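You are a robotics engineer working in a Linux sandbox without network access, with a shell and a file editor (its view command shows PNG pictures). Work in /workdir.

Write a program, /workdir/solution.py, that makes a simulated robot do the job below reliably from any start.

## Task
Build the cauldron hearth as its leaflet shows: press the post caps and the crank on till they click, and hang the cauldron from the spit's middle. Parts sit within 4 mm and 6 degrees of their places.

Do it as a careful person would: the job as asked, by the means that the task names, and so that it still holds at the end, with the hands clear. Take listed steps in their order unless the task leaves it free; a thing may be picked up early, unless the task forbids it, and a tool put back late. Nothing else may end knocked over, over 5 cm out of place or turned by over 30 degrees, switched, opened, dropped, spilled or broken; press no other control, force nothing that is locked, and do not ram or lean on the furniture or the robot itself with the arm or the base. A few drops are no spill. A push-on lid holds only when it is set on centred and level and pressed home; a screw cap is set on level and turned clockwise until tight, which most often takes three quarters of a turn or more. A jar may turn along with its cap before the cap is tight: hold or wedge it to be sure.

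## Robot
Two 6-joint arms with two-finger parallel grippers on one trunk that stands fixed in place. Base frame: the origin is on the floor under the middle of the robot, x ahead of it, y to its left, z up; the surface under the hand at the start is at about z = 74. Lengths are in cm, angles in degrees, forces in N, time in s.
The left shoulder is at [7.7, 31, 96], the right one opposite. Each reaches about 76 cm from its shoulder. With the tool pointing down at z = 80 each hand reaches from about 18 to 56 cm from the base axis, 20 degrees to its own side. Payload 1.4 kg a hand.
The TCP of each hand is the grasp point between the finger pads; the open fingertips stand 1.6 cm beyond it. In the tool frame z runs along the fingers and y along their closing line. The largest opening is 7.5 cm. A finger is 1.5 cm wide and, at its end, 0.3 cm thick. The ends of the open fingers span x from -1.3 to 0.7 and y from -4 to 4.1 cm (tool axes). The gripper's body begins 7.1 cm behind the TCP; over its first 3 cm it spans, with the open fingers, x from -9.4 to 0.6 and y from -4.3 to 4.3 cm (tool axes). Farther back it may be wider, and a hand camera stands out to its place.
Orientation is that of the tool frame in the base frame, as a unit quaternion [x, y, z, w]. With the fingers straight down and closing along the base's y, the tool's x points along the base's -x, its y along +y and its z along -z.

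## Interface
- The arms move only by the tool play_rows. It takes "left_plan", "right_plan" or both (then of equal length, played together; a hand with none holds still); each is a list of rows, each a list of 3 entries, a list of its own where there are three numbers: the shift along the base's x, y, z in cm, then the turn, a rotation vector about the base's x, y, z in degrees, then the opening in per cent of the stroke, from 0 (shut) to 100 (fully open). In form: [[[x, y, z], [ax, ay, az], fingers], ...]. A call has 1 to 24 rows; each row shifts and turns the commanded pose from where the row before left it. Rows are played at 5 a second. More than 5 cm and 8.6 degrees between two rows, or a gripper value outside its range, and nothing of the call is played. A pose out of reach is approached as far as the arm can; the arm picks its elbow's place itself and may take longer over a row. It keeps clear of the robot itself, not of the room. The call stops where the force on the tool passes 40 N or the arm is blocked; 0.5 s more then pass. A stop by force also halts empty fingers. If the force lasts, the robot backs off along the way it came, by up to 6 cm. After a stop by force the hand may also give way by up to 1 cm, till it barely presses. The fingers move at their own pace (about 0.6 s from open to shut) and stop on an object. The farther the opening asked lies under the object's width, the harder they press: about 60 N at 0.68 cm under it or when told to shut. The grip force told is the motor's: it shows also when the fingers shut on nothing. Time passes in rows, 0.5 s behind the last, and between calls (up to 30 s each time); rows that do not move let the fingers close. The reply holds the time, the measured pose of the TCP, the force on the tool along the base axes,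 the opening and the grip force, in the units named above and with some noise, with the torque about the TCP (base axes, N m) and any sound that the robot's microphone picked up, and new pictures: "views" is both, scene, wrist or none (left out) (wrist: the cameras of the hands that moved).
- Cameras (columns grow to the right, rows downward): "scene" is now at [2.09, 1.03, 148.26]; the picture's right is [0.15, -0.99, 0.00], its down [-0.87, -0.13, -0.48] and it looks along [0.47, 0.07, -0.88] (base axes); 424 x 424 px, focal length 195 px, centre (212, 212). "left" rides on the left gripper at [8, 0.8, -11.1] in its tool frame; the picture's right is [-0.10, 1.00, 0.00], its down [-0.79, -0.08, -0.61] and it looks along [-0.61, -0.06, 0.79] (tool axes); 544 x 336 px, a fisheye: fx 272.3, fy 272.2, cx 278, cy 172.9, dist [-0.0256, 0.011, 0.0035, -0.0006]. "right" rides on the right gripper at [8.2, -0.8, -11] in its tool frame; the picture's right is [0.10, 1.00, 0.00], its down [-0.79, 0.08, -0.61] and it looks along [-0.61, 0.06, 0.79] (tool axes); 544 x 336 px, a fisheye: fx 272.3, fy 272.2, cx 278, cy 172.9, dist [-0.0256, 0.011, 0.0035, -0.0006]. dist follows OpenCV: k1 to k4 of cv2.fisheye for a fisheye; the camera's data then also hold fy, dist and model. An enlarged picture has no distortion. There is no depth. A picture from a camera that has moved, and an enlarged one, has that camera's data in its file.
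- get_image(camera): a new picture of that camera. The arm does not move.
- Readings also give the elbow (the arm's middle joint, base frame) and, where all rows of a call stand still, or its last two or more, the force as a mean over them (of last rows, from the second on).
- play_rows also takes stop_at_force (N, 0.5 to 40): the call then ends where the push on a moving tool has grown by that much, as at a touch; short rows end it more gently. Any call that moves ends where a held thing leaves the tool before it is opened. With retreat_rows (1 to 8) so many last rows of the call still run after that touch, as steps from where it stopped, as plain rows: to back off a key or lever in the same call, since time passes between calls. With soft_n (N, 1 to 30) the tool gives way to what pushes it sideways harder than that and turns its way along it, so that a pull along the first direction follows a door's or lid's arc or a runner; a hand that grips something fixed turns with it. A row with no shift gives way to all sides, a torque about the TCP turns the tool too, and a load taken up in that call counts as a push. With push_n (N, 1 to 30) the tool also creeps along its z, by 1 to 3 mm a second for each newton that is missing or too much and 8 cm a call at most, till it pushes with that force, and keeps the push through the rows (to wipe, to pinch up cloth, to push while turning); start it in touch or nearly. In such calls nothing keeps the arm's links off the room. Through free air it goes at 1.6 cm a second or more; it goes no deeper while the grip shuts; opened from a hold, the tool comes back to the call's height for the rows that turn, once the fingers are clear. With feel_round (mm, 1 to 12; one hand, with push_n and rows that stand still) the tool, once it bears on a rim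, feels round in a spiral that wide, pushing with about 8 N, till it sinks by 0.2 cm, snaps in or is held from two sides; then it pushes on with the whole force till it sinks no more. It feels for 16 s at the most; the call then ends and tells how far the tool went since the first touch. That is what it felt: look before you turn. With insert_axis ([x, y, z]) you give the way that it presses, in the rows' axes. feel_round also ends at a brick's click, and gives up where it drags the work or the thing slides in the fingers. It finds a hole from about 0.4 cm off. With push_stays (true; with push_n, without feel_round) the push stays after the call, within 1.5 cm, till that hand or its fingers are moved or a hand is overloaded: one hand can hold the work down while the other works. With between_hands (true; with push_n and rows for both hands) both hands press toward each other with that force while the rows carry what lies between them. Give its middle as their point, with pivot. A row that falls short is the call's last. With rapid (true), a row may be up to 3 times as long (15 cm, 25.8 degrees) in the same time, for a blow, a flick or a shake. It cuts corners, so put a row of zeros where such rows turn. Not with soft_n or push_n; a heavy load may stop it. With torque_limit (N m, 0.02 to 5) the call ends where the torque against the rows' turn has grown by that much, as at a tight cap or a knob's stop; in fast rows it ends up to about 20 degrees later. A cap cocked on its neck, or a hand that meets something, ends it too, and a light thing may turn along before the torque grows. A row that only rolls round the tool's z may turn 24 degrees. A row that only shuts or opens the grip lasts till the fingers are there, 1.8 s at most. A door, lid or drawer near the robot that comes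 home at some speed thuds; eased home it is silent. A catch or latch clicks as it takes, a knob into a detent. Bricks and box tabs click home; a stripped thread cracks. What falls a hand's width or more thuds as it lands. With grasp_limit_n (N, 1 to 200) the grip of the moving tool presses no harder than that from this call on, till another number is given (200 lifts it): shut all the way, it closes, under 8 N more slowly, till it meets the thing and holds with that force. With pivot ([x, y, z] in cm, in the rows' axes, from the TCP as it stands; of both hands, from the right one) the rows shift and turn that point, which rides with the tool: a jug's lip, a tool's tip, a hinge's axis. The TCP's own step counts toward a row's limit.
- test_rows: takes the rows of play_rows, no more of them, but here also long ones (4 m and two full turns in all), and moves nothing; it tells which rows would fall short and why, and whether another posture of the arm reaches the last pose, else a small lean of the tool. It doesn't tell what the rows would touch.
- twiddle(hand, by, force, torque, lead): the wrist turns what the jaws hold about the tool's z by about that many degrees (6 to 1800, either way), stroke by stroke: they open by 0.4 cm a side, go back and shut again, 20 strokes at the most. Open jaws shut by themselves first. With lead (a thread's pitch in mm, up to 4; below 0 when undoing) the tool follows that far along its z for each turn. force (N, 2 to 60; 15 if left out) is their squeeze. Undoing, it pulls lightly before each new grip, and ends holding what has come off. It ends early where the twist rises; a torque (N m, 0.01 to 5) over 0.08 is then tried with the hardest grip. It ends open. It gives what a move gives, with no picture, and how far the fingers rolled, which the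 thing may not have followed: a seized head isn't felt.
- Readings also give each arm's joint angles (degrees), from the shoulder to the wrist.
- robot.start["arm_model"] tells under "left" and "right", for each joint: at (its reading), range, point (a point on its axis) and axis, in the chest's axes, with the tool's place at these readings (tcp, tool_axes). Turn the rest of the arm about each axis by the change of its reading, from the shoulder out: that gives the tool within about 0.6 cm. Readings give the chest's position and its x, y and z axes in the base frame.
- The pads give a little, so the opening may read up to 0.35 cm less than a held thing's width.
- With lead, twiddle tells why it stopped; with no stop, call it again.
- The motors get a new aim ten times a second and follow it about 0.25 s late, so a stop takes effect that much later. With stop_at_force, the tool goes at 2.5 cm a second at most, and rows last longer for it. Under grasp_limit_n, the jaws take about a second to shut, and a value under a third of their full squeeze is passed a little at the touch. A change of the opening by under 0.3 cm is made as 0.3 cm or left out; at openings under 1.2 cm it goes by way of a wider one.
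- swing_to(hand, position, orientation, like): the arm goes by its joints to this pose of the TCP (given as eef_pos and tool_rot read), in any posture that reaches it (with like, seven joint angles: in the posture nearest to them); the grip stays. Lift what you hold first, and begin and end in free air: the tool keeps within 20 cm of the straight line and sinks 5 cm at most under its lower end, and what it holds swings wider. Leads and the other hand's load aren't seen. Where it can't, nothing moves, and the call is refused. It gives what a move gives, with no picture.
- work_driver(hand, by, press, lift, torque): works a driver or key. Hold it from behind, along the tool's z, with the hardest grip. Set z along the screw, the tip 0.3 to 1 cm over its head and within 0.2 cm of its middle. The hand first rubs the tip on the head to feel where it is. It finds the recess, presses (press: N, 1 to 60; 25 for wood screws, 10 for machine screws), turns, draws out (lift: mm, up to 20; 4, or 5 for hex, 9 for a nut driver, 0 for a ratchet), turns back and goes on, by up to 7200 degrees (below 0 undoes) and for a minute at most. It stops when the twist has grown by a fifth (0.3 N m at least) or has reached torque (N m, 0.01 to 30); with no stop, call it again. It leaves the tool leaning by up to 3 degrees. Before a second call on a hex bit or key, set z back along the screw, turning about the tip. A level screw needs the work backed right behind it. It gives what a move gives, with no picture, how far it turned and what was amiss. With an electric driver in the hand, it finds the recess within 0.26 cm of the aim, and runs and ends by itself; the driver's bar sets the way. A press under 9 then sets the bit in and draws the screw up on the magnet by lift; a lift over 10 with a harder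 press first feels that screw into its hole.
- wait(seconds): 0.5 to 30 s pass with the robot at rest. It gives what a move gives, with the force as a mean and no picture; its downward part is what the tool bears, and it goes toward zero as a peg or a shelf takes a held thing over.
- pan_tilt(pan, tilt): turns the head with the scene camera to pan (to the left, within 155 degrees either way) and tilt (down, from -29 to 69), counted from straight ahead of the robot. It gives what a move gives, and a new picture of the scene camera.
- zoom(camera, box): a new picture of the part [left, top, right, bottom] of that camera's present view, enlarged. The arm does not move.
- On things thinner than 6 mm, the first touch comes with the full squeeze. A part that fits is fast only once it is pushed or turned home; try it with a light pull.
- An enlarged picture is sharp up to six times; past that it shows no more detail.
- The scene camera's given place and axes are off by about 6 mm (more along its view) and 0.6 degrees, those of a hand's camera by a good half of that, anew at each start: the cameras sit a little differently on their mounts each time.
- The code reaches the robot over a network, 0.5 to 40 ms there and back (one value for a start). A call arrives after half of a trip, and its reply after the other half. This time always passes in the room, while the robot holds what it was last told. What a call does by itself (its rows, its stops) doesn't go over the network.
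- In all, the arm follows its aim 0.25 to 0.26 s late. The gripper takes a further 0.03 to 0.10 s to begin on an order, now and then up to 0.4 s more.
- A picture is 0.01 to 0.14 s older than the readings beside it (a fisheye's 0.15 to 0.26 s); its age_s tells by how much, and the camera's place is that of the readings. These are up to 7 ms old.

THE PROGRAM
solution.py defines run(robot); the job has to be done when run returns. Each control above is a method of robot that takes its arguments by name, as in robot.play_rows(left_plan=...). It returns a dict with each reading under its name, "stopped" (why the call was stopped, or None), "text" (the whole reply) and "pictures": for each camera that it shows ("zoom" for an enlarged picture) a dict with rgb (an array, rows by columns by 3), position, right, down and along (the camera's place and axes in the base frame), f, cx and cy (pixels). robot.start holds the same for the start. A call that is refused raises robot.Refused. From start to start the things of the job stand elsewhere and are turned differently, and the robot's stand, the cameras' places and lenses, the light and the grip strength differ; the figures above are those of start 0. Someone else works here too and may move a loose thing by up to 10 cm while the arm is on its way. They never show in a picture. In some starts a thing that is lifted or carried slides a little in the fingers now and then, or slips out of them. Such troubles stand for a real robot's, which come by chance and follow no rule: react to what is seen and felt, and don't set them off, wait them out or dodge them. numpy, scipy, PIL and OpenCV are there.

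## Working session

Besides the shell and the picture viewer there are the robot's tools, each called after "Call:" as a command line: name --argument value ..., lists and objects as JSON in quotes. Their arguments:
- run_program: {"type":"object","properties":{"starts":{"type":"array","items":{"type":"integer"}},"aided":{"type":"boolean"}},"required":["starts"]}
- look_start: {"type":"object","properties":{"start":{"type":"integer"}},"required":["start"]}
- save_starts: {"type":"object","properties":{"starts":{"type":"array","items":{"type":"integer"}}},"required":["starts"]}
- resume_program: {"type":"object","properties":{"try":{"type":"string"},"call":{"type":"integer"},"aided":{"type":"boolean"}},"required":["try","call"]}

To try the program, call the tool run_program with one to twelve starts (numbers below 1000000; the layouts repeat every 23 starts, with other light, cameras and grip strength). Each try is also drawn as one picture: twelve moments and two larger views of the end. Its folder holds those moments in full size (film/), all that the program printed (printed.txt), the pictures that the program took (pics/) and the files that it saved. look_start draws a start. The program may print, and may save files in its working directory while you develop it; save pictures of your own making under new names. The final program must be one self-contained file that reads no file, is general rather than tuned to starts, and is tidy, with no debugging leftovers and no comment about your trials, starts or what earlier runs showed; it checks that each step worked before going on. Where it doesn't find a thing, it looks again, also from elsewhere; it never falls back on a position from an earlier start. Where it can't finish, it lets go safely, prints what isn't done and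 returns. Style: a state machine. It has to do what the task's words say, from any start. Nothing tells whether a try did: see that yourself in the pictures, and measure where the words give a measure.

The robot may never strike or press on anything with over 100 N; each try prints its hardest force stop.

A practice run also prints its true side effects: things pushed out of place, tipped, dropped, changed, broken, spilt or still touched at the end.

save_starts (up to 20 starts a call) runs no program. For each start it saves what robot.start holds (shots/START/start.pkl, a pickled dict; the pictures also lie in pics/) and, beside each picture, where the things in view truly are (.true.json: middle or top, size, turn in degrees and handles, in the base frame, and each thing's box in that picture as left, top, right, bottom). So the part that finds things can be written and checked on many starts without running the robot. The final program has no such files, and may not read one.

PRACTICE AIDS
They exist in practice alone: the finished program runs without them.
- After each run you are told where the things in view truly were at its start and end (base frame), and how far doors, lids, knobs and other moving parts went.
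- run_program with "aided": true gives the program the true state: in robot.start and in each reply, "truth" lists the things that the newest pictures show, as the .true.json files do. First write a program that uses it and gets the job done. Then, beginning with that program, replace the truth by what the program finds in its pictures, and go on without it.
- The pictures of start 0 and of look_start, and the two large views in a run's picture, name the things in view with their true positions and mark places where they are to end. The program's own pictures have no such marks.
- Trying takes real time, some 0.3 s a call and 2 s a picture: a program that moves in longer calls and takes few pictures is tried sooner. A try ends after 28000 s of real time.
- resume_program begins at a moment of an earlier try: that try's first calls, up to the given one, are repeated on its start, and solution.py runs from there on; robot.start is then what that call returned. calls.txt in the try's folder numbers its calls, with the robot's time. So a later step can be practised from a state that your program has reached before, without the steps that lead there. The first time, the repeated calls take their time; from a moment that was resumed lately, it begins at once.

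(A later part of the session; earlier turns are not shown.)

```bash
cd /workdir && cat src/65_seats.py src/70_search.py src/68_plan.py
```

```text
# ---------------------------------------------------------------- where the parts belong

FIRM_PUSH, HARDEST_PUSH = 17, 28


class Seat:
    """A part's place in the model.

    The part comes in along way (in its own axes). Its tip meets the opening when it has depth left to go;
    it is carried there from stand_off short of its place and pushed in with push newtons. turns are the
    angles about its own z at which it may be put on, each with its drawback. lows are the sides that may
    lead when it has to enter leaning. The seat yields by give before it resists. play is how far the part can
    shift (cm) and turn (degrees) in its place."""

    def __init__(self, kind, base, local, depth, stand_off, way=-EZ, tip=(0, 0, 0), push=3.0, clicks=False,
                 turns=((0, 0.0),), lows=(), give=0.0, play=((0.1, 0.1, 0.03), (0.5, 0.5, 1))):
        self.kind, self.base, self.local, self.part = kind, base, local, None
        self.turns, self.turn, self.lows = turns, 0, np.reshape(lows, (-1, 3))
        self.depth, self.stand_off, self.push, self.clicks = depth, stand_off, push, clicks
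        self.entry = depth - min(0.45, 0.55 * depth)
        self.local_way, self.tip = np.array(way, float), np.array(tip, float)
        self.give, self.play, self.clicked = give, play, False
        self.setbacks = self.presses = self.adjustments = 0

    @property
    def bases(self):
        """The parts that it rests on."""
        return [self.base.part] if isinstance(self.base, Seat) else []

    @property
    def T(self):
        if not isinstance(self.base, Seat):
            return self.base.T @ self.local
        nominal = self.base.T
        return (self.base.kind.nearest(self.base.part.T, nominal) if self.base.part else nominal) @ self.turned()

    def turned(self):
        return self.local @ pose(turn(EZ, self.turn))

    @property
    def way(self):
        return self.T[:3, :3] @ self.local_way

    def short(self, distance):
        return shift(-distance * self.way) @ self.T

    def course(self):
        """The part's poses from its place outward."""
        return [self.short(d) for d in (0, self.depth, self.stand_off)]

    def watch(self):
        T = self.course()[-2]
        return carry(T, self.tip), self.way, T

    def miss(self, part):
        """How far (cm) a part's tip lies short of its place and beside it, and by how many degrees it is turned."""
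        T = self.kind.nearest(part.T, self.T)
        off = carry(self.T, self.tip) - carry(T, self.tip)
        return off @ self.way, np.linalg.norm(np.cross(off, self.way)), gap(T, self.T)[1]

    def has_entered(self, part):
        short, beside, _ = self.miss(part)
        return short < self.entry and beside < 0.35 and abs(part.T[:3, 2] @ self.T[:3, 2]) > 0.98

    def holds(self, part, slack=0.3):
        short, beside, turned = self.miss(part)
        return np.hypot(max(short, 0), beside) < slack and turned < 17 * slack

    def guesses(self, part):
        """The poses that a part may have come to once it was let go here."""
        return [part.T, self.kind.nearest(self.T, part.T)]

    def rest(self, part):
        """Keep the estimate of a seated part within the play that it has there."""
        T, (cm, degrees) = self.kind.nearest(self.T, part.T), self.play
        axes, limit = self.T[:3, :3], np.array([cm, np.radians(degrees)])
        part.T = nudge(T, (np.clip(twist(part.T, T).reshape(2, 3) @ axes, -limit, limit) @ axes.T).ravel())
        part.doubt = spread(np.minimum(cm, 0.3), np.minimum(degrees, 5), part.parent.T[:3, :3].T @ axes)

    def costs(self, grips, space):
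        """For each grip the least that speaks against it here, and the turn and the twin that go with that."""
        costs = []
        for self.turn, drawback in self.turns:
            costs.append(grips.costs(space, self.course(), LEAVE_SLACK, self.watch()) + drawback)
            if self.clicks:
                q = space.arm.calibration.posture(self.T @ grips.poses)
                strain = np.nan_to_num(FIRM_PUSH / space.arm.chain.strength(q, self.T[:3, 3], self.way))
                costs[-1] += 30 * np.maximum(strain - 0.7, 0) ** 2
        best = np.hstack(costs).argmin(1)
        return np.hstack(costs).min(1), np.array(self.turns)[best // costs[0].shape[1], 0], best % costs[0].shape[1]


class LogSeat(Seat):
    """A log may roll between the pins; the second goes beside the first, the third on both."""

    def __init__(self, kind, slab, below):
        z, depth = (1.91, 0.5) if len(below) == 2 else (0.7, 1.9)
        super().__init__(kind, slab, pose(ALONG_Y, (*WOODPILE, z)), depth, 5.5 - z, way=EY, push=1.0,
                         play=((1.5, 0.05, 1.0), (1, 20, 1)))
        self.below = below

    @property
    def bases(self):
        return [seat.part for seat in self.below]

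    @property
    def T(self):
        across = [log.local[0, 3] - WOODPILE[0] for log in self.bases if log]
        x = (0.71, -0.71 * np.sign(sum(across) + 1e-9), sum(across) / 2)[len(self.below)]
        return self.base.T @ shift(x, 0, 0) @ self.local

    def guesses(self, part):
        return super().guesses(part) if self.below else [self.base.T @ shift(x, 0, 0) @ self.local for x in (0.7, 0, -0.7)]

    def holds(self, part, slack=0.3):
        x, y, z = np.abs(part.local[:3, 3] - carry(inverse(self.base.T), self.T[:3, 3]))
        roll, skew = (0.1, 0) if self.below else (1.4, 15)
        return x < slack + roll and y < 0.75 * slack and z < slack and self.miss(part)[2] < 17 * slack + skew


class PostSeat(Seat):
    """A post that is jolted may jam in its socket at a slant, in degrees toward the leaflet."""

    def __init__(self, kind, slab, socket):
        super().__init__(kind, slab, shift(*socket, -HOLE_DEPTH), HOLE_DEPTH, 5.0, lows=rectangle(0.54, 0.72, 0),
                         play=((0.03, 0.03, 0.02), (0.3, 0.2, 1)))
        self.slant = 0.0

    @property
    def T(self):
        return super().T @ pose(turn(EY, self.slant))


class SpitSeat(Seat):
    """The spit lies in the forks as the posts happen to lean."""

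    def __init__(self, kind, slab, posts):
        super().__init__(kind, slab, pose(ALONG_Y, (RECESS[0], 0, SPIT_HEIGHT)), 1.4, 4.0, way=EY,
                         play=((0.05, 0.03, 0.3), (0.2, 0.4, 1)))
        self.posts = posts

    @property
    def bases(self):
        return [seat.part for seat in self.posts]

    @property
    def T(self):
        nominal = self.base.T @ self.local
        if not all(self.bases):
            return nominal
        left, right = (carry(post.T, (0, 0, SPIT_HEIGHT + HOLE_DEPTH)) for post in self.bases)
        return pose(turn_onto(nominal[:3, 2], left - right) @ nominal[:3, :3], (left + right) / 2)


class CrankSeat(Seat):
    """The right hand puts the crank on, turned as it suits, while the left holds the spit by its knob."""

    def costs(self, grips, space):
        cost, turns, twins = super().costs(grips, space)
        return cost + (np.inf if space.arm.side > 0 else 0), turns, twins

    def guesses(self, part):
        return [part.T @ pose(R) for R in spins(15)]

    def holds(self, part, slack=0.3):
        """Whether it is on, whichever way it points."""
        short, beside, _ = self.miss(part)
        return np.hypot(max(short, 0), beside) < slack and angle(part.T[:3, 2], self.way) < 17 * slack

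    def arc(self, part, share):
        """The crank's poses while it is turned for a share of the way till it hangs down."""
        R = self.T[:3, :3].T @ part.T[:3, :3]
        degrees = np.degrees(np.arctan2(R[1, 0], R[0, 0]))
        return [self.T @ pose(turn(EZ, degrees * (1 - k))) for k in np.linspace(0, share, 7)]


class HookSeat(Seat):
    """The cauldron, held by its hook, is let down beside the spit and drawn up to it."""

    # From the seat outward: the x and z of the spit's axis in the cauldron's frame.
    COURSE = ((0.0, 8.25), (0.3, 7.95), (0.9, 7.6), (2.2, 7.6), (4.4, 7.6), (4.4, 4.5), (4.4, -2.0))

    @property
    def T(self):
        """Halfway between the spit's middle and the hearth's, as the spit has play along its axis."""
        T = super().T
        return T @ shift(0, carry(inverse(T), self.base.T[:3, 3])[1] / 2, 0)

    def course(self):
        return [self.T @ shift(-x, 0, HOOK_HEIGHT - z) for x, z in self.COURSE]

    def watch(self):
        return carry(self.T, self.tip), self.way, self.course()[2]


def make_seats(world):
    """The seats in the order of the leaflet's steps."""
    kinds, slab = world.kinds, world.slab

    def on_slab(name, place, z, depth, stand_off, **more):
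        return Seat(kinds[name], slab, shift(*place, z), depth, stand_off, **more)

    def on_spit(sort, name, z, depth, **more):
        return sort(kinds[name], spit, pose(turn(EZ, 90), (0, 0, z)), depth, depth + 2.5, way=EZ, **more)

    logs = []
    for _ in range(3):
        logs.append(LogSeat(kinds["log"], slab, logs[:]))
    rim = circle(0.3, 0, 8)
    posts = [PostSeat(kinds["post"], slab, socket) for socket in SOCKETS]
    spit = SpitSeat(kinds["spit"], slab, posts)
    gear = dict(tip=(0, 0, 0.39), push=1.5, give=0.9, play=((0.04, 0.04, 0.3), (2, 2, 1)))
    hook = inverse(pose(ALONG_Y)) @ pose(turn(EZ, 180), (0, 0, -HOOK_HEIGHT))
    return [on_slab("flame", RECESS, -RECESS_DEPTH, RECESS_DEPTH, 4.5),
            on_slab("ring", RECESS, 0, 2.0 - RECESS_DEPTH, 5.5),
            *logs,
            on_slab("toadstool", TOADSTOOL_HOLE, -HOLE_DEPTH, HOLE_DEPTH, 4.5, lows=rim),
            on_slab("pumpkin", PUMPKIN_HOLE, -HOLE_DEPTH, HOLE_DEPTH, 4.5, lows=rim),
            *posts, spit,
            *[Seat(kinds["cap"], post, shift(0, 0, POST_LENGTH - CAP_DEPTH), CAP_DEPTH, 3.5, clicks=True)
              for post in posts],
            on_spit(Seat, "big gear", -9.23, 2.76, **gear),
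            on_spit(Seat, "little gear", -10.03, 1.96, **gear),
            on_spit(CrankSeat, "crank", -10.45, 1.15, push=2.5, clicks=True, play=((0.03, 0.03, 0.1), (0.5, 0.5, 5)),
                    turns=[(a, abs(a) / 45) for a in (0, 45, -45, 90, -90, 135, -135)]),
            HookSeat(kinds["cauldron"], spit, hook, 1.0, 4.0, tip=(0, 0, HOOK_HEIGHT), turns=((0, 0.0), (180, 40.0)))]
# ---------------------------------------------------------------- finding the parts

class Finder:
    """Finds the slab and the parts with the head's camera, and makes sure of each with a hand's."""

    def __init__(self, robot, world, arms):
        self.robot, self.world, self.arms = robot, world, arms
        self.head = self.camera = None
        self.surveyed = False

    def overview(self):
        """The table as the head sees it, put together from six enlarged pictures."""
        for arm in self.arms:
            arm.park()
        if self.head is None:
            self.head = self.robot.pan_tilt(pan=0, tilt=58)["pictures"]["scene"]
            self.camera = Frame(camera_pose(self.head))
        x, y, z = carry(inverse(camera_pose(self.head)), (46, 6, SLAB_TOP))
        side = np.shape(self.head["rgb"])[0] // 4
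        middle = np.array([self.head["cx"], self.head["cy"]]) + self.head["f"] * np.array([x, y]) / z
        left, top = (int(v) for v in np.clip(middle - (1.5 * side, side), 0, (side, 2 * side)))
        tiles = [[self.robot.zoom(camera="scene", box=[u, v, u + side, v + side])["pictures"]["zoom"]
                  for u in range(left, left + 3 * side, side)] for v in (top, top + side)]
        picture = dict(tiles[0][0], rgb=np.vstack([np.hstack([tile["rgb"] for tile in row]) for row in tiles]))
        return View("scene", picture, self.camera, [s for arm in self.arms for s in arm.screens(1.0)])

    def survey(self):
        """Find the slab and the leaflet, and have a first guess at each loose part."""
        view = self.overview()
        if not self.world.find_slab(view):
            return False
        self.world.colours(view)
        self.world.find_leaflet(view)
        for part in self.world.parts:
            if not part.found:
                guesses = self.guesses(part, view)
                if guesses and guesses[0][0] > 1.2:
                    part.T, part.found = guesses[0][1], True
        return True

    def guesses(self, part, view):
        """Poses at which one view may show a part, with their worth; the best first."""
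        colours, guesses = self.world.colours(view, part), []
        for spot in self.world.spots(part, colours)[:5]:
            agreement, edge_support = self.world.locate(part, [colours], spot)
            if agreement > 0.1 and edge_support > 0.3:
                guesses.append((agreement + 2 * edge_support, part.T))
                if agreement > 0.5 and edge_support > 0.7:
                    break
        return sorted(guesses, key=lambda g: -g[0])

    def peer(self, point, radius, distance, part, before=()):
        """A view of a point from a free hand, from another side than the views before it."""
        best = (np.inf, None, None)
        for arm in self.arms:
            if not arm.held:
                T, eyes, cost = arm.viewpoints(point, distance + np.array([0, 4, 9, 15]), 2.0, [part])
                rays = unit(eyes - point)
                cost += ((np.degrees(np.arcsin(rays[:, 2])) - 52) / 20) ** 2 + 4 * (rays[:, 2] < 0.45)
                for view in before:
                    alike = rays @ unit(view.camera.T[:3, 3] - point)
                    cost += 8 * np.maximum(alike - 0.5, 0) + 10 * (alike > 0.95) + 5 * (view.source != arm.name)
                cost += np.linalg.norm(point[:2] - arm.chain.foot[:2]) / 15
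                best = min(best, (cost.min(), arm, T[cost.argmin()]), key=lambda b: b[0])
        _, arm, T = best
        if arm is None:
            raise Setback("no hand can look there")
        if not arm.other.held:
            arm.other.park()
        arm.travel(T)
        return arm.look(point, radius)

    def seer(self, view):
        return next(arm for arm in self.arms if arm.name == view.source)

    def inspect(self, part):
        """Look at the place of a part from two or three sides and settle how it lies; tells whether it is there."""
        spot, radius = part.middle, part.shape.radius
        views = [self.peer(spot, radius + 2.5, 17 + radius, part)]
        for _ in range(2):
            views.append(self.peer(spot, radius + 2.5, 17 + radius, part, views))
            agreement, edge_support = self.world.locate(part, [self.world.colours(v, part) for v in views], spot, [part.T])
            if agreement < 0.1 or edge_support > 0.68:
                break
        part.found = part.sure = edge_support > 0.35 and agreement + 2 * edge_support > 1.2
        return part.found

    def confirm(self, seat, part, slack, arm=None):
        """Whether a part is seen to sit in its seat: by a hand that is there already, or from one side or another."""
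        views, radius = [], part.shape.radius + 1.5
        for _ in range(3):
            if arm and not views:
                views.append(arm.look(part.middle, radius))
            else:
                views.append(self.peer(part.middle, radius, 13.5 + radius, part, views))
                part.doubt = part.doubt + spread(0.1, 1.5)
            if self.seer(views[-1]).measure(views[-1:], [part] + seat.bases, seat.guesses(part)) and seat.holds(part, slack):
                return True
        return False

    def gauge(self, seat):
        """Measure the slant of a post in its socket."""
        post = seat.part
        view = self.peer(post.middle, 9, 22, post)
        post.doubt = spread(0.03, (0.5, 2, 1))
        if self.seer(view).refine([view], [post])[1] > 0.6:
            slant = np.degrees(post.local[0, 2])
            seat.slant = np.clip(slant, -2.2, 2.2) * (abs(slant) > 1)

    def sweep(self):
        """Views of the whole table from the hands, beginning with what the head can't see."""
        points = carry(self.world.slab.T, [(x, y, BOARD_Z) for x in (12, -1, -14) for y in range(-40, 41, 16)])
        around = points[:, None] + circle(4, 1.0, 8)
        unseen = self.overview().hidden(around.reshape(-1, 3), self.world.things()).reshape(len(points), -1).sum(1)
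        for point in points[np.argsort(-unseen, kind="stable")]:
            views = []
            for _ in range(2):
                views.append(self.peer(point, 12, 27, None, views))
                yield views[-1]

    def find(self, part):
        """Make sure of a part's pose, wherever it has got to; tells whether that worked."""
        if part.found and self.inspect(part):
            return True
        tried = []
        for view in chain([self.overview()], self.sweep()):
            for worth, part.T in self.guesses(part, view)[:3]:
                if worth > 1.1 and all(np.linalg.norm(part.middle - p) > 1.5 for p in tried):
                    tried.append(part.middle)
                    part.found = True
                    if self.inspect(part):
                        return True
        return False


def pick_costs(arm, part, lenient=False, but=()):
    """What speaks against each grip and twin for lifting a part from where it lies."""
    grips, lift = part.kind.grips, [shift(0, 0, h) @ part.T for h in (0, 1.5, 3)]
    space = Space(arm, [part, *but], alone=True, lenient=lenient)
    return grips.costs(space, lift, TAKE_SLACK) + grips.drawbacks[:, None]


def plan_pick(arms, part, seat, barred, lenient):
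    """The arm, the grip and its twin with which a part is best taken to its seat; None if there are none.

    On its way the part may be passed to the other hand, or set down and taken anew.
    barred are the hand poses that have been tried in vain."""
    grips, picks, places, plans = part.kind.grips, {}, {}, []
    for arm in arms:
        picks[arm] = pick_costs(arm, part, lenient)
        for T in barred:
            picks[arm] += 4 * (np.abs(part.T @ grips.poses - T).max((2, 3)) < 0.6)
        places[arm] = seat.costs(grips, Space(arm, [part], alone=True, lenient=lenient))[0]
    anew = min(cost.min() for cost in places.values()) + SET_DOWN_COST * (1 + len(barred)) + grips.lay_costs
    for arm in arms:
        total = picks[arm].min(1) + np.minimum(places[arm], anew)
        plans.append((total.min(), arm, total.argmin()))
    for arm in arms:
        if picks[arm].min() + places[arm.other].min() + PASSING_COST < min(plan[0] for plan in plans):
            passing = Handover(arm, grips, picks[arm].min(1), arm.other, grips, places[arm.other] + grips.drawbacks)
            plans.append((passing.cost + PASSING_COST, arm, passing.give))
    cost, arm, k = min(plans, key=lambda plan: plan[0])
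    return (arm, k, picks[arm][k].argmin()) if np.isfinite(cost) else None


def plan_clearing(arms, part):
    """A loose part that keeps the hands from another one, and the arm, grip and twin to take it away with; or None."""
    tree, plans = cKDTree(carry(part.T, part.shape.dots)), [(np.inf, None)]
    for other in arms[0].world.parts:
        distance = tree.query(carry(other.T, other.shape.dots))[0].min()
        if other.found and other is not part and not other.seat and distance < 8:
            afterward = min(SET_DOWN_COST + distance, *(pick_costs(arm, part, but=[other]).min() for arm in arms))
            for arm in arms:
                cost = pick_costs(arm, other) + other.kind.grips.lay_costs[:, None]
                plans.append((afterward + cost.min(), (other, arm, *np.unravel_index(cost.argmin(), cost.shape))))
    return min(plans, key=lambda plan: plan[0])[1]


def plan_set_down(arm, seat):
    """The pose in which a hand best lays its part on the board, to be taken to a seat later; None if there is none.

    A part that is held badly is moved and turned as little as may be."""
    part, world, rng = arm.held, arm.world, arm.world.rng
    kind, held, now, space = part.kind, part.local, part.T[:3, :3], Space(arm, alone=True)
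    levelled = turn_onto(now @ kind.ups[(kind.ups @ now[2]).argmax()], EZ) @ now
    R = [turn(EZ, rng.uniform(0, 360)) @ turn_onto(up, EZ) for up in rng.choice(kind.ups, 10000)]
    R = np.array(R + [turn(EZ, rng.normal(0, 30)) @ U for U in (levelled, levelled, now) * 1000])
    spots = carry(world.slab.T, rng.uniform((-15, -30, 0), (9, 30, 0), (len(R), 3)))
    poses = pose(R, world.drop(kind, R, spots - R @ kind.shape.centre)[0])
    dots = carry(poses, kind.shape.dots[::len(kind.shape.dots) // 40])
    x, y, _ = np.moveaxis(carry(inverse(world.slab.T), dots), -1, 0)
    inside = np.min([np.minimum(v - low, high - v) for v, (low, high) in zip((x, y), BOARD_EDGES)], (0, 2))
    room = clearance(space.tree, dots, np.zeros(dots.shape[1]), 6.0)
    free = (inside > 1) & (room > 1.2) & (world.level(dots).max(1) < SLAB_TOP + BOARD_Z + 0.1)
    poses, hands = poses[free], poses[free] @ inverse(held)
    fall = np.maximum(-arm.aloft(hands), 0)
    hands[:, 2, 3] += fall
    cost = space.cost(hands, arm.width + LEAVE_SLACK, -0.1) - 0.5 * room[free] + 20 * fall * (1 + fall)
    cost += 2 * (carry(poses, kind.shape.centre)[:, 2] - SLAB_TOP)
    cost += 40 * ((poses[:, 2, :3] @ kind.ups.T).max(1) < 0.999) + 10 * kind.stands * (poses[:, 2, 2] < 0.9)
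    cost += (0.2 if arm.holds_well() else 3) * np.array([np.dot(gap(T, arm.hand.T), (0.1, 0.02)) for T in hands])
    cost += space.cost(hands @ shift(0, 0, -arm.grip[1]), arm.width + LEAVE_SLACK, 0.7)
    choice = sample(cost, 24)
    places = {a: seat.costs(kind.grips, Space(a, [part], alone=True, lenient=True))[0] for a in (arm, arm.other)}
    for i in choice:
        part.T = poses[i]
        cost[i] += min(PASSING_COST + 20, *((pick_costs(a, part).min(1) + place).min() for a, place in places.items()))
    part.local = held
    return hands[choice[cost[choice].argmin()]] if len(choice) else None
```

```bash
cd /workdir && cat src/35_world.py && cat lab/dev.py lab/ed.py dev.sh
```

```text
# ---------------------------------------------------------------- what stands on the table

SLAB_TOP, RELIEF_CELL = 77.1, 0.1
KEY_HEIGHTS = {"brew": 2.3, "black": 0.0}
BRICK_STEPS = ((0, 1.5), (0, 3), (2.2, 0), (2.2, 1.5), (2.2, -1.5), (4.4, 0))
LEAFLET_SIZE, LEAFLET_LEAN = (42.0, 30.5), 27.0


def varied(worth, ways, n):
    """The n best, counting against each the better ones that lie the same way up."""
    order = np.argsort(-worth)
    way = ways[order]
    rank = np.array([(way[:i] == w).sum() for i, w in enumerate(way)])
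    return order[np.argsort(0.02 * rank - worth[order])[:n]]


def relief(blocks):
    """A map of heights round the slab, with some upright blocks on the table."""
    steps = np.arange(-36 + RELIEF_CELL / 2, 36, RELIEF_CELL)
    heights = np.full((len(steps), len(steps)), TABLE_Z)
    for block in blocks:
        low, high = block.points.min(0), block.points.max(0)
        inside = np.ix_(*[(steps > low[k]) & (steps < high[k]) for k in (0, 1)])
        heights[inside] = np.maximum(heights[inside], high[2])
    return heights


class Part(Frame):
    """A part of the kit; its parent is the slab, or the hand that holds it."""

    def __init__(self, kind, parent, local=None):
        super().__init__(pose() if local is None else local, parent, kind.shape, 0.05)
        self.kind, self.seat = kind, None
        self.found = self.sure = local is not None
        self.doubt = spread((0.3, 0.3, 0.05), (0.5, 0.5 if kind.name == "post" else 4, 3))

    @property
    def middle(self):
        return carry(self.T, self.shape.centre)


class World:
    """The slab, the things fixed around it and the parts."""

    def __init__(self, kinds):
        self.kinds, self.rng, self.tones = kinds, np.random.default_rng(0), {}
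        self.clicked = False
        self.slab = slab = Frame(shift(45, 0, SLAB_TOP), shape=slab_shape())
        self.holders = [Frame(pose(), slab, shape, 0.1) for shape in holder_shapes()]
        self.relief = relief([box(*BOARD_EDGES, (TABLE_Z, BOARD_Z), "board"), slab.shape.solids[0]]
                             + [holder.shape.solids[0] for holder in self.holders])
        width, height = LEAFLET_SIZE
        self.leaflet = Frame(pose(turn(EY, LEAFLET_LEAN), (16, 0, TABLE_Z)), slab,
                             Shape([box((0, 0.4), (-width / 2, width / 2), (0, height), "paper")]), 0.3)
        racked = [("post", np.eye(3), (7.8, 30, BOARD_Z)), ("post", turn(EZ, 90), (7.8, 24.2, BOARD_Z)),
                  ("spit", turn(EY, 90), (-3, -30, -0.6)), ("crank", ALONG_Y, (-2.5, -19, -1.4)),
                  ("big gear", ALONG_Y, (7, -23.9, 0.3)), ("little gear", ALONG_Y, (7, -18.4, -0.45))]
        racked += [("log", turn(EZ, 12 * k) @ ALONG_Y, (-13.8, 9.5 * k, -1.5)) for k in (1, 0, -1)]
        self.parts = [Part(kinds[name], slab, pose(R, p)) for name, R, p in racked]
        self.parts += [Part(kinds[name], slab)
                       for name in ("cauldron", "pumpkin", "toadstool", "cap", "cap", "flame", "ring")]

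    def things(self, but=None):
        """All that may hide something or be in the way, the robot aside."""
        return [self.slab, self.leaflet] + self.holders + [p for p in self.parts if p.found and p is not but]

    def headroom(self):
        """How high the parts may stand whose places aren't known."""
        return max([p.kind.height for p in self.parts if not p.found], default=0.0)

    def level(self, points):
        """Height of the table, the board, the slab or a holder under these points."""
        cells = (carry(inverse(self.slab.T), points)[..., :2] / RELIEF_CELL + len(self.relief) / 2).astype(int)
        cells = np.clip(cells, 0, len(self.relief) - 1)
        return SLAB_TOP + self.relief[cells[..., 0], cells[..., 1]]

    def on_table(self, points):
        x, y, _ = np.moveaxis(carry(inverse(self.slab.T), points), -1, 0)
        behind = carry(inverse(self.leaflet.T), points)
        screened = (behind[..., 0] > -0.5) & (np.abs(behind[..., 1]) < LEAFLET_SIZE[0] / 2 + 3)
        return (x > TABLE_FRONT - 0.5) & (x < 30) & (np.abs(y) < 56) & ~screened

    def balance(self, view, usual):
        """The tone that the board has in this view, judged from all the bare ground in it."""
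        pixels = np.stack(np.meshgrid(*[np.linspace(8, n - 8, 22) for n in view.size]), -1).reshape(-1, 2)
        pixels = pixels[view.rays(pixels)[:, 2] < -0.15]
        tones = []
        for colour, z in (("slab", 0), ("board", BOARD_Z), ("table", TABLE_Z)) if len(pixels) else ():
            points = view.at_height(pixels, SLAB_TOP + z + 0.1)
            x, y, _ = carry(inverse(self.slab.T), points).T
            use = (np.abs(self.level(points) - SLAB_TOP - z) < 0.1) & self.on_table(points)
            use &= (colour != "table") | (np.abs(y) > 33) | (x > 15)
            use[use] = ~view.hidden(points[use], self.things())
            if use.any():
                tones += list(view.sample(pixels[use]) - PALETTE[colour][0])
        tones = np.reshape(tones, (-1, 3))
        if usual is not None:
            tones = tones[np.abs(tones - usual)[:, 1:].max(1) < 0.15]
        if len(tones) < 25:
            return usual
        return np.float32([np.percentile(tones[:, 0], 65), *np.median(tones[:, 1:], axis=0)])

    def colours(self, view, part=None):
        if view.balance is None:
            view.balance = self.balance(view, self.tones.get(view.source))
            self.tones.setdefault(view.source, view.balance)
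        return Colours(view, self.things(part)[1:], self.slab)

    def find_slab(self, view):
        """Lay the slab on the dark grey oblong that its edges and joints fit best."""
        steps = np.arange(-80, 81) / 2
        grid = np.stack(np.meshgrid(steps, steps, [0.0], indexing="ij"), -1)[:, :, 0]
        guesses, given = [], view.camera.T
        for yaw in range(-30, 31, 6):
            points = carry(pose(turn(EZ, yaw), (45, 0, SLAB_TOP)), grid)
            warmth = view.sample(view.project(points)).sum(2)
            contrast = cv2.blur(warmth, (61, 43)) - cv2.blur(warmth, (49, 31))
            contrast[np.hypot(grid[..., 0], grid[..., 1]) > 25] = -9
            best = np.unravel_index(contrast.argmax(), contrast.shape)
            guesses.append((-contrast[best], yaw, points[best]))
        for _, yaw, point in sorted(guesses, key=lambda g: g[0])[:5]:
            self.slab.T, view.camera.T = pose(turn(EZ, yaw), point), given
            free = [Free(self.slab, spread((2, 2, 0.001), (0.001, 0.001, 5))), Free(view.camera, spread(0.6, 0.2))]
            for reach in (27, 9):
                edges = [Edges(view, self.slab, [])]
                take_shift(edges, best_shift(edges, reach), free[0])
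            if fit([(view, self.slab)], free, [], (10, 8, 6, 4, 3, 2), 700)[0].support() > 0.6:
                return True
        return False

    def find_camera(self, view, far_off):
        """The support, pose and covariance of the camera that has this view of the slab.

        The joints look alike a brick farther on, so a camera that may be far off is tried there too."""

        def settle(T, reaches):
            view.camera = Frame(T)
            free = Free(view.camera, spread(1, 4))
            for reach in reaches:
                edges = [Edges(view, self.slab, [])]
                take_shift(edges, best_shift(edges, reach), free)
            edges = fit([(view, self.slab)], [free], self.things(), (12, 9, 7, 5, 3, 2), 600)
            return support(edges), view.camera.T, free.covariance

        given = view.camera.T
        fits = [settle(given, (20, 9))]
        if far_off:
            fits += [settle(given @ pose(turn(EZ, roll)), (60, 9)) for roll in range(-8, 9, 2)]
        for _ in range(3 * far_off):
            backing, best, _ = max(fits, key=lambda f: f[0])
            fits += [settle(shift(k * self.slab.T[:3, :2] @ step) @ best, ()) for step in BRICK_STEPS for k in (1, -1)]
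            if max(f[0] for f in fits) < backing + 0.03:
                break
        return max(fits, key=lambda f: f[0])

    def find_leaflet(self, view):
        """Stand the leaflet where pale paper meets the table along its foot and its lower sides."""
        half = LEAFLET_SIZE[0] / 2
        border = [(0, y, 0, 0, -1) for y in np.linspace(1 - half, half - 1, 14)]
        border = np.array(border + [(0, k * half, z, k, 0) for k in (1, -1) for z in np.arange(1, 8)])
        outward = np.c_[np.zeros(len(border)), border[:, 3:]]
        places = np.stack(np.meshgrid(np.arange(13, 30, 0.5), np.arange(-16, 16, 0.5), [TABLE_Z]), -1).reshape(-1, 3)
        strange = np.minimum(np.linalg.norm((view.tone - view.balance - np.float32(PALETTE["slab"][0]))[..., 1:], axis=2), 0.3)
        best = (-np.inf, None)
        for yaw in range(-24, 25, 2):
            R = turn(EZ, yaw) @ turn(EY, LEAFLET_LEAN)
            outside, inside = [view.sample(view.project(carry(self.slab.T, places[:, None] + (border[:, :3] + k * outward) @ R.T)),
                                           strange).sum(1) for k in (0.5, -0.5)]
            i = (outside - inside).argmax()
            best = max(best, (outside[i] - inside[i], pose(R, places[i])), key=lambda b: b[0])
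        self.leaflet.local = best[1]

    def drop(self, kind, R, p):
        """The same poses, lowered or raised till they rest on the ground, and how odd each would be."""
        points = kind.skin.points[::2] @ R.transpose(0, 2, 1) + p[:, None]
        level = self.level(points)
        slant = np.arccos(np.minimum((R[:, 2] @ kind.ups.T).max(1), 1))
        oddness = np.minimum(slant / 0.3, 1) * np.where(np.ptp(level, axis=1) > 0, 0.02, 0.12)
        oddness += 0.06 * (R[:, 2] @ kind.rests[0] < 0.8) * kind.stands
        return p + np.outer((level - points[..., 2]).max(1), EZ), oddness

    def search(self, part, maps, spot, reach=0.8):
        """The few poses of a part about a spot that best agree with the colours in some views."""
        kind, rng = part.kind, self.rng
        centre = kind.shape.centre

        def rate(R, middle, lift, blur):
            p, oddness = self.drop(kind, R, middle - R @ centre)
            p = p + np.outer(lift, EZ)
            worth = sum(m.score(kind.skin, R, p, blur)[0] for m in maps) / len(maps) / kind.skin.area
            return worth - oddness - 0.15 * lift, p

        R = [turn(EZ, rng.uniform(0, 360)) @ turn_onto(kind.rests[i % len(kind.rests) * (i % 3 > 0)], EZ)
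             for i in range(500)]
        R = np.concatenate([R, Rotation.random(400, rng).as_matrix()])
        middle, lift = spot + rng.normal(0, reach / 2, (len(R), 3)), np.zeros(len(R))
        worth, p = rate(R, middle, lift, 0.4)
        for keep, size, blur in ((48, 1.0, 0.3), (32, 0.7, 0.3), (24, 0.5, 0.15), (16, 0.3, 0.1), (12, 0.2, 0.0),
                                 (12, 0.1, 0.0), (12, 0.05, 0.0)):
            best = np.repeat(varied(worth, kind.way_up(R), keep), 30)
            noise = rng.normal(0, size, (len(best), 7)) * (np.arange(len(best)) % 30 > 0)[:, None]
            noise[:, 3:5] *= rng.random((len(best), 1)) < 0.5
            R = Rotation.from_rotvec(noise[:, 3:6] * 0.6 / max(1, kind.shape.radius / 4)).as_matrix() @ R[best]
            middle = middle[best] + noise[:, :3] * 0.7
            lift = np.maximum(lift[best] + 0.6 * noise[:, 6] * (len(maps) > 1), 0)
            worth, p = rate(R, middle, lift, blur)
            best = worth.reshape(-1, 30).argmax(1) + 30 * np.arange(keep)
            R, middle, lift, worth, p = R[best], middle[best], lift[best], worth[best], p[best]
        poses = []
        for i in np.argsort(-worth):
            T = pose(R[i], p[i])
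            if worth[i] > 0.1 and worth[i] > worth.max() - 0.15 and all(kind.apart(T, U) > 0.3 for U in poses):
                poses.append(T)
        return poses[:6]

    def leanings(self, kind, T, maps):
        """Poses about T, tilted this way and that, which agree with the colours in some views."""
        R = Rotation.from_rotvec(self.rng.normal(0, 0.25, (600, 3))).as_matrix() @ T[:3, :3]
        middles = carry(T, kind.shape.centre) + self.rng.normal(0, 0.25, (len(R), 3))
        p = self.drop(kind, R, middles - R @ kind.shape.centre)[0]
        return pose(R, p)[np.argsort(-sum(m.score(kind.skin, R, p)[0] for m in maps))[:50]]

    def overturnings(self, part, T, views):
        """The few ways to point a round part's axis, about its bulk at T, that bring its edges near those in some views."""
        skin = part.kind.skin
        bulk = skin.points[skin.colours == part.kind.keys[0]].mean(0)
        R = np.array([turn_onto(EZ, axis) for axis in directions(500)])
        poses, worth = pose(R, carry(T, bulk) - R @ bulk), []
        for part.T in poses:
            edges = [Edges(view, part, [], 70) for view in views]
            for e in filter(len, edges):
                e.measure(12)
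            worth.append(support(edges, 0.1))
        return poses[np.argsort(worth)[-8:]]

    def flips(self, part, views, hands=()):
        """Turn a part the other way round if the views clearly speak for that; tells whether it did."""
        flip, before, evidence = part.kind.flip, part.local, []
        if flip is None:
            return False
        for part.local in (before, before @ flip):
            edges = fit([(v, part) for v in views], [Free(part, spread(0.2, 4)), *hands], self.things(), (8, 5, 3), 500)
            evidence.append(sum(e.evidence(flip) + 6 * e.support() for e in edges if len(e)))
            for hand in hands:
                hand.reset()
        flipped = evidence[1] > evidence[0] + 0.65
        if not flipped:
            part.local = before
        return flipped

    def locate(self, part, maps, spot, guesses=(), reach=0.8):
        """Set a part to its likeliest pose about a spot; returns its colour agreement and edge support."""
        views, others = [m.view for m in maps], self.things(part)
        hands = [Free(view.camera.parent, view.doubt) for view in views[1:]]

        def settle(T):
            part.T = T
            free = Free(part, spread((0.3, 0.3, 0.1 * len(maps)), 6))
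            edges = fit([(v, part) for v in views], [free] + hands, others, (12, 8, 5, 3)[-2 - len(maps):], 200)
            R, p = part.T[None, :3, :3], part.T[None, :3, 3]
            area, whole = np.sum([m.score(part.kind.skin, R, p) for m in maps], axis=0).ravel()
            backing = support(edges) * min(1, 1.5 * sum(map(len, edges)) / (sum(e.own for e in edges) + 1))
            points = carry(part.T, part.kind.skin.points)
            sunk = (np.minimum(self.level(points), SLAB_TOP + BOARD_Z) - points[:, 2]).max()
            backing -= 0.3 * np.clip(sunk - 0.35, 0, 0.6)
            oddness = self.drop(part.kind, R, p)[1][0]
            worth = area / len(maps) / part.kind.skin.area + 0.5 * len(maps) * backing - oddness
            result = worth, area / whole, backing, part.T, free.covariance + spread(0.2, 2)
            for hand in hands:
                hand.reset()
            return result

        fits = [(-9, 0.0, 0.0, part.T, part.doubt)] + [settle(T) for T in [*guesses, *self.search(part, maps, spot, reach)]]
        _, _, backing, T, _ = max(fits, key=lambda f: f[0])
        if hands and backing > 0.2:
            fits += [settle(T @ pose(turn(EZ, a))) for a in part.kind.phases]
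            if part.kind.round and backing < 0.7:
                fits += [settle(U) for U in self.overturnings(part, T, views)]
            for leaning in self.leanings(part.kind, T, maps):
                _, _, backing, best, _ = max(fits, key=lambda f: f[0])
                if backing < 0.75:
                    fits += [settle(leaning), settle(nudge(best, self.rng.normal(0, 0.08, 6)))]
        _, agreement, backing, part.T, part.doubt = max(fits, key=lambda f: f[0])
        if hands and self.flips(part, views, hands):
            _, agreement, backing, part.T, part.doubt = settle(part.T)
        rivals = [p for p in self.parts if p.found and p is not part and (p.kind is part.kind or not p.seat)]
        vacant = all(np.linalg.norm(p.middle - part.middle) > 1.2 for p in rivals)
        return agreement, backing * (vacant and self.on_table(part.middle))

    def spots(self, part, colours):
        """Places in a view where a part may lie, the likeliest first."""
        kind = part.kind
        spots = [s for key in kind.keys for s in colours.spots(key, SLAB_TOP + KEY_HEIGHTS.get(key, -1.1), kind.skin.area)]
        return [point for _, point in sorted(spots, key=lambda s: -s[0]) if self.on_table(point)]




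# ================= development wrapper (not part of the final program)
import pickle,time,os,traceback,sys
from PIL import Image
np.set_printoptions(precision=2,suppress=True,linewidth=190)
NAME={'flame':'flame light','ring':'fire ring','toadstool':'little toadstool','pumpkin':'little pumpkin','cap':'post cap','cauldron':'hook cauldron','log':'fire log','post':'forked post','spit':'spit bar','big gear':'big spit gear','little gear':'little spit gear','crank':'spit crank'}
class D: n=0;arm=None;truth={};log=[];job=None;pics=0;verbose=1;t0=time.time();state='';ctx='';maps=0
def say(*a,v=1):
    line=' '.join(' '.join(('%.2f'%x if isinstance(x,float) else str(x)) for x in a).replace('[ ','[').replace(' ]',']').split())
    open('full.txt','a').write('%d %s\n'%(D.n,line))
    if v<=D.verbose: __import__('builtins').print(D.n,line)
def print(*a): say(*a,v=0)
class Proxy:
    def __init__(s,r): s._r=r;s.start=r.start;s.Refused=r.Refused
    def __getattr__(s,name):
        def f(**kw):
            r=getattr(s._r,name)(**kw);D.n+=1
            if 'truth' in r: D.truth=r['truth']
            if name=='play_rows':
                extra=[l for l in r['text'].split('\n') if not l.startswith(('left_','right_','chest','head','time','truth','stops so far')) and 'joints allow' not in l]
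                if extra: say('  >',' | '.join(extra)[:260],v=2)
            return r
        return f
def true_of(part):
    t=[t for t in D.truth if t['name']==NAME[part.kind.name]]
    return min(t,key=lambda t:np.linalg.norm(t['centre']-part.middle)) if t else None
def vs_truth(part):
    t=true_of(part)
    if not t: return ''
    w=D.job.world;tilt=angle(part.T[:3,2],EZ)
    e=part.middle+D.off-t['centre'];a=D.job.arm if part.parent is not w.slab else D.arm;r=part.middle-(a.hand.T@a.calibration.mount)[:3,3] if a else EZ
    return 'e %s tilt %.1f/%s ray %.1f%%'%(e,tilt,t['tilt'],100*(e@r)/(r@r))
D.off=np.zeros(3)
def draw(view,edges,size=400):
    k=size/max(view.rgb.shape[:2]);im=cv2.resize((255*(view.rgb/255.)**.8).astype(np.uint8),None,fx=k,fy=k,interpolation=cv2.INTER_AREA)
    for e in edges:
        if e.view is view and len(e):
            good=np.abs(e.miss())<1.5 if hasattr(e,'found') else np.ones(len(e),bool)
            for p,g in zip(e.pixels[::2],good[::2]): cv2.circle(im,tuple(np.round(((p+.5)*k-.5)*16).astype(int)),12,(0,255,255) if g else (255,0,255),-1,cv2.LINE_AA,4)
    cv2.putText(im,'%d %s'%(D.n,D.state),(4,14),0,.45,(255,255,0));return im
def snap(views,bodies):
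    os.makedirs('dbg',exist_ok=True)
    for i,v in enumerate(views):
        E=[Edges(v,b,D.job.world.things()) for b in bodies]
        for e in E:
            if len(e): e.measure(3)
        Image.fromarray(draw(v,E)).save('dbg/%04d_%d.jpg'%(D.n,i),quality=88)
def wrap(cls,name):
    def deco(f):
        old=getattr(cls,name);setattr(cls,name,lambda s,*a,**k:f(old,s,*a,**k))
    return deco
@wrap(Arm,'refine')
def _(old,s,views,parts,*a,**k):
    os.makedirs('see',exist_ok=True);V=[]
    for m in views: v=View.__new__(View);v.__dict__=dict(m.__dict__,tone=None);v.__dict__.pop('light',0);V.append(v)
    if D.truth: dump('see/%04d.pkl'%D.n,(s,V,parts,true_of(parts[0]),D.off,D.state))
    D.arm=s;h,l=s.hand.T.copy(),[p.local.copy() for p in parts];r=old(s,views,parts,*a,**k);snap(views,[s.world.slab]+parts)
    x=twist(parts[0].local,l[0]);j=D.job
    say('  see',parts[0].kind.name,np.array(r),'h %.2f'%gap(s.hand.T,h)[0],'p %.2f %.1f'%gap(parts[0].local,l[0]),vs_truth(parts[0]),v=2);return r
@wrap(Arm,'read')
def _(old,s,r):
    old(s,r);j=D.job
    D.log.append((D.n,s.name,D.state,s.q,s.command,s.force,np.array(r[s.name+'_torque']),s.width))
    if j and D.state=='press' and s is not j.arm: say('   other',twist(s.hand.T,j.anchor)[:3],'F',s.force.round(1),v=3)
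    if j and j.part is not None and s.held is j.part and D.state in('insert','push','press','swing','release','hang'):
        T=j.part.kind.nearest(j.seat.T,j.part.T);x=twist(j.part.T@shift(j.seat.tip),T@shift(j.seat.tip))
        say('   at',x[:3],np.degrees(x[3:]).round(1),'F',s.force.round(1),'w',s.width,v=3)
@wrap(Calibration,'learn')
def _(old,s,q,c,cov):
    x=twist(c,s.truth(q)@s.mount);old(s,q,c,cov);say('  cal',q.round(),x[:3],np.degrees(x[3:]),v=3)
def dump(name,obj):
    class P(pickle.Pickler):
        def persistent_id(s,o):
            if isinstance(o,Proxy) or getattr(o,'__name__','')=='f': return ('robot',)
            if isinstance(o,Kind): return ('kind',o.name)
            for k in D.job.world.kinds.values():
                if o is k.shape: return ('shape',k.name)
            if isinstance(o,type) and o.__name__ in globals() and globals()[o.__name__] is o and o.__module__==Frame.__module__: return ('class',o.__name__)
    with open(name,'wb') as f: P(f).dump(obj)
def load(name,robot,K):
    class U(pickle.Unpickler):
        def persistent_load(s,i): return robot if i[0]=='robot' else K[i[1]] if i[0]=='kind' else K[i[1]].shape if i[0]=='shape' else globals()[i[1]]
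    return U(open(name,'rb')).load()
@wrap(Finder,'inspect')
def _(old,s,part):
    D.keep=[];r=old(s,part);say('inspect',part.kind.name,r,np.array(D.last),part.middle.round(1),vs_truth(part),v=2);return r
@wrap(World,'locate')
def _(old,s,part,maps,spot,*a,**k):
    r=D.last=old(s,part,maps,spot,*a,**k)
    if len(maps)>1:
        snap([m.view for m in maps],[part]);os.makedirs('loc',exist_ok=True);V=[]
        for m in maps: v=View.__new__(View);v.__dict__=dict(m.view.__dict__,tone=None);v.__dict__.pop('light',0);V.append(v)
        dump('loc/%04d.pkl'%D.n,(s,part,V,spot,true_of(part),D.off))
    else: say('  guess',part.kind.name,np.array(r),part.middle.round(1),v=3)
    return r
@wrap(Seat,'miss')
def _(old,s,part):
    D.miss=old(s,part)
    if D.state=='check': say('  miss',np.array(D.miss),v=2)
    return D.miss
_plan=plan_pick
def plan_pick(arms,part,seat,*more):
    r=_plan(arms,part,seat,*more)
    if r: a,k,t=r;G=part.kind.grips;say('plan',part.kind.name,a.name,'w',G.widths[k],'pad',carry(G.poses[k,0],(0,0,.9)).round(1),'z',(part.T@G.poses[k,t])[:3,2].round(1),'off',G.stand_offs[k],v=2)
    return r
def run(robot):
    px=Proxy(robot);D.verbose=CFG.get('v',1)
    if CFG.get('resume'):
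        job,name,D.n,D.off=load(CFG['resume'],px,make_kinds());job.__dict__.pop('recover',0);job.__dict__.pop('report',0);job.__dict__.pop('give_up',0);state=getattr(job,CFG.get('state',name))
        fresh=make_seats(job.world)
        for a,b in zip(job.seats,fresh):
            b.part,b.turn,b.clicked=a.part,a.turn,a.clicked
            if a.part: a.part.seat=b
            if job.seat is a: job.seat=b
        job.seats=fresh
        for b in fresh:
            if b.part: b.rest(b.part)
        for k,v in dict(anchor=None,tries=0).items(): job.__dict__.setdefault(k,v)
        job.finder.surveyed=True
        for a in job.arms: a.__dict__.setdefault('grip',None);a.__dict__.setdefault('contact',np.zeros(3))
        job.world.__dict__.setdefault('clicked',False)
    else: job=Job(px);state=job.survey
    D.job=job;os.makedirs('ck',exist_ok=True)
    if 'only' in CFG: job.seats=[s for i,s in enumerate(job.seats) if i in CFG['only']]
    if 'prep' in CFG: state=CFG['prep'](job,state) or state
    def traced(state):
        def f():
            D.state=state.__name__;t=time.time()
            if D.state in CFG.get('stop',()): return None
            if D.state in('choose','inspect','carry','insert','hang','push','recover'): dump('ck/%04d_%s.pkl'%(D.n,D.state),(job,D.state,D.n,D.off))
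            nxt=state()
            if D.state=='survey' and D.truth:
                t0=[t for t in D.truth if t['name']=='spit crank']
                if t0: D.off=np.r_[np.array(t0[0]['centre'][:2])+(1.1,21)-job.world.slab.T[:2,3],0]
            if D.state=='check' and job.part.seat:
                t=true_of(job.part);say('placed',job.part.kind.name,'miss',np.array(D.miss),'true off',(np.array(t['centre'])-D.off-carry(job.seat.T,job.part.shape.centre)).round(1) if t else '','%ds'%(time.time()-D.t0),v=2)
            else: say('-',D.state,'%.0fs'%(time.time()-t),v=2)
            return traced(nxt) if nxt else None
        return f
    job.recover=traced(job.recover)
    job.give_up=traced(job.give_up)
    try: job.run(traced(state))
    except Exception: print(traceback.format_exc()[-1200:])
    pickle.dump(D.log,open('log.pkl','wb'));say('end','%ds'%(time.time()-D.t0))
def sub(fn,a,b,c=1):
    fn=[f for f in __import__('glob').glob('/workdir/src/*.py') if fn in f][0] if '/' not in fn else fn
    s=open(fn).read();assert a in s,(fn,a);open(fn,'w').write(s.replace(a,b,c))
def cut(fn,a,b,new):
    fn=[f for f in __import__('glob').glob('/workdir/src/*.py') if fn in f][0] if '/' not in fn else fn
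    s=open(fn).read();i=s.index(a);j=s.index(b,i) if b else len(s);open(fn,'w').write(s[:i]+new+s[j:])
#!/bin/bash
# dev.sh "python dict items"  [extra.py]
cd /workdir; (cat src/*.py lab/dev.py $2; echo "CFG=dict($1)") > solution.py; python3 -m py_compile solution.py
```

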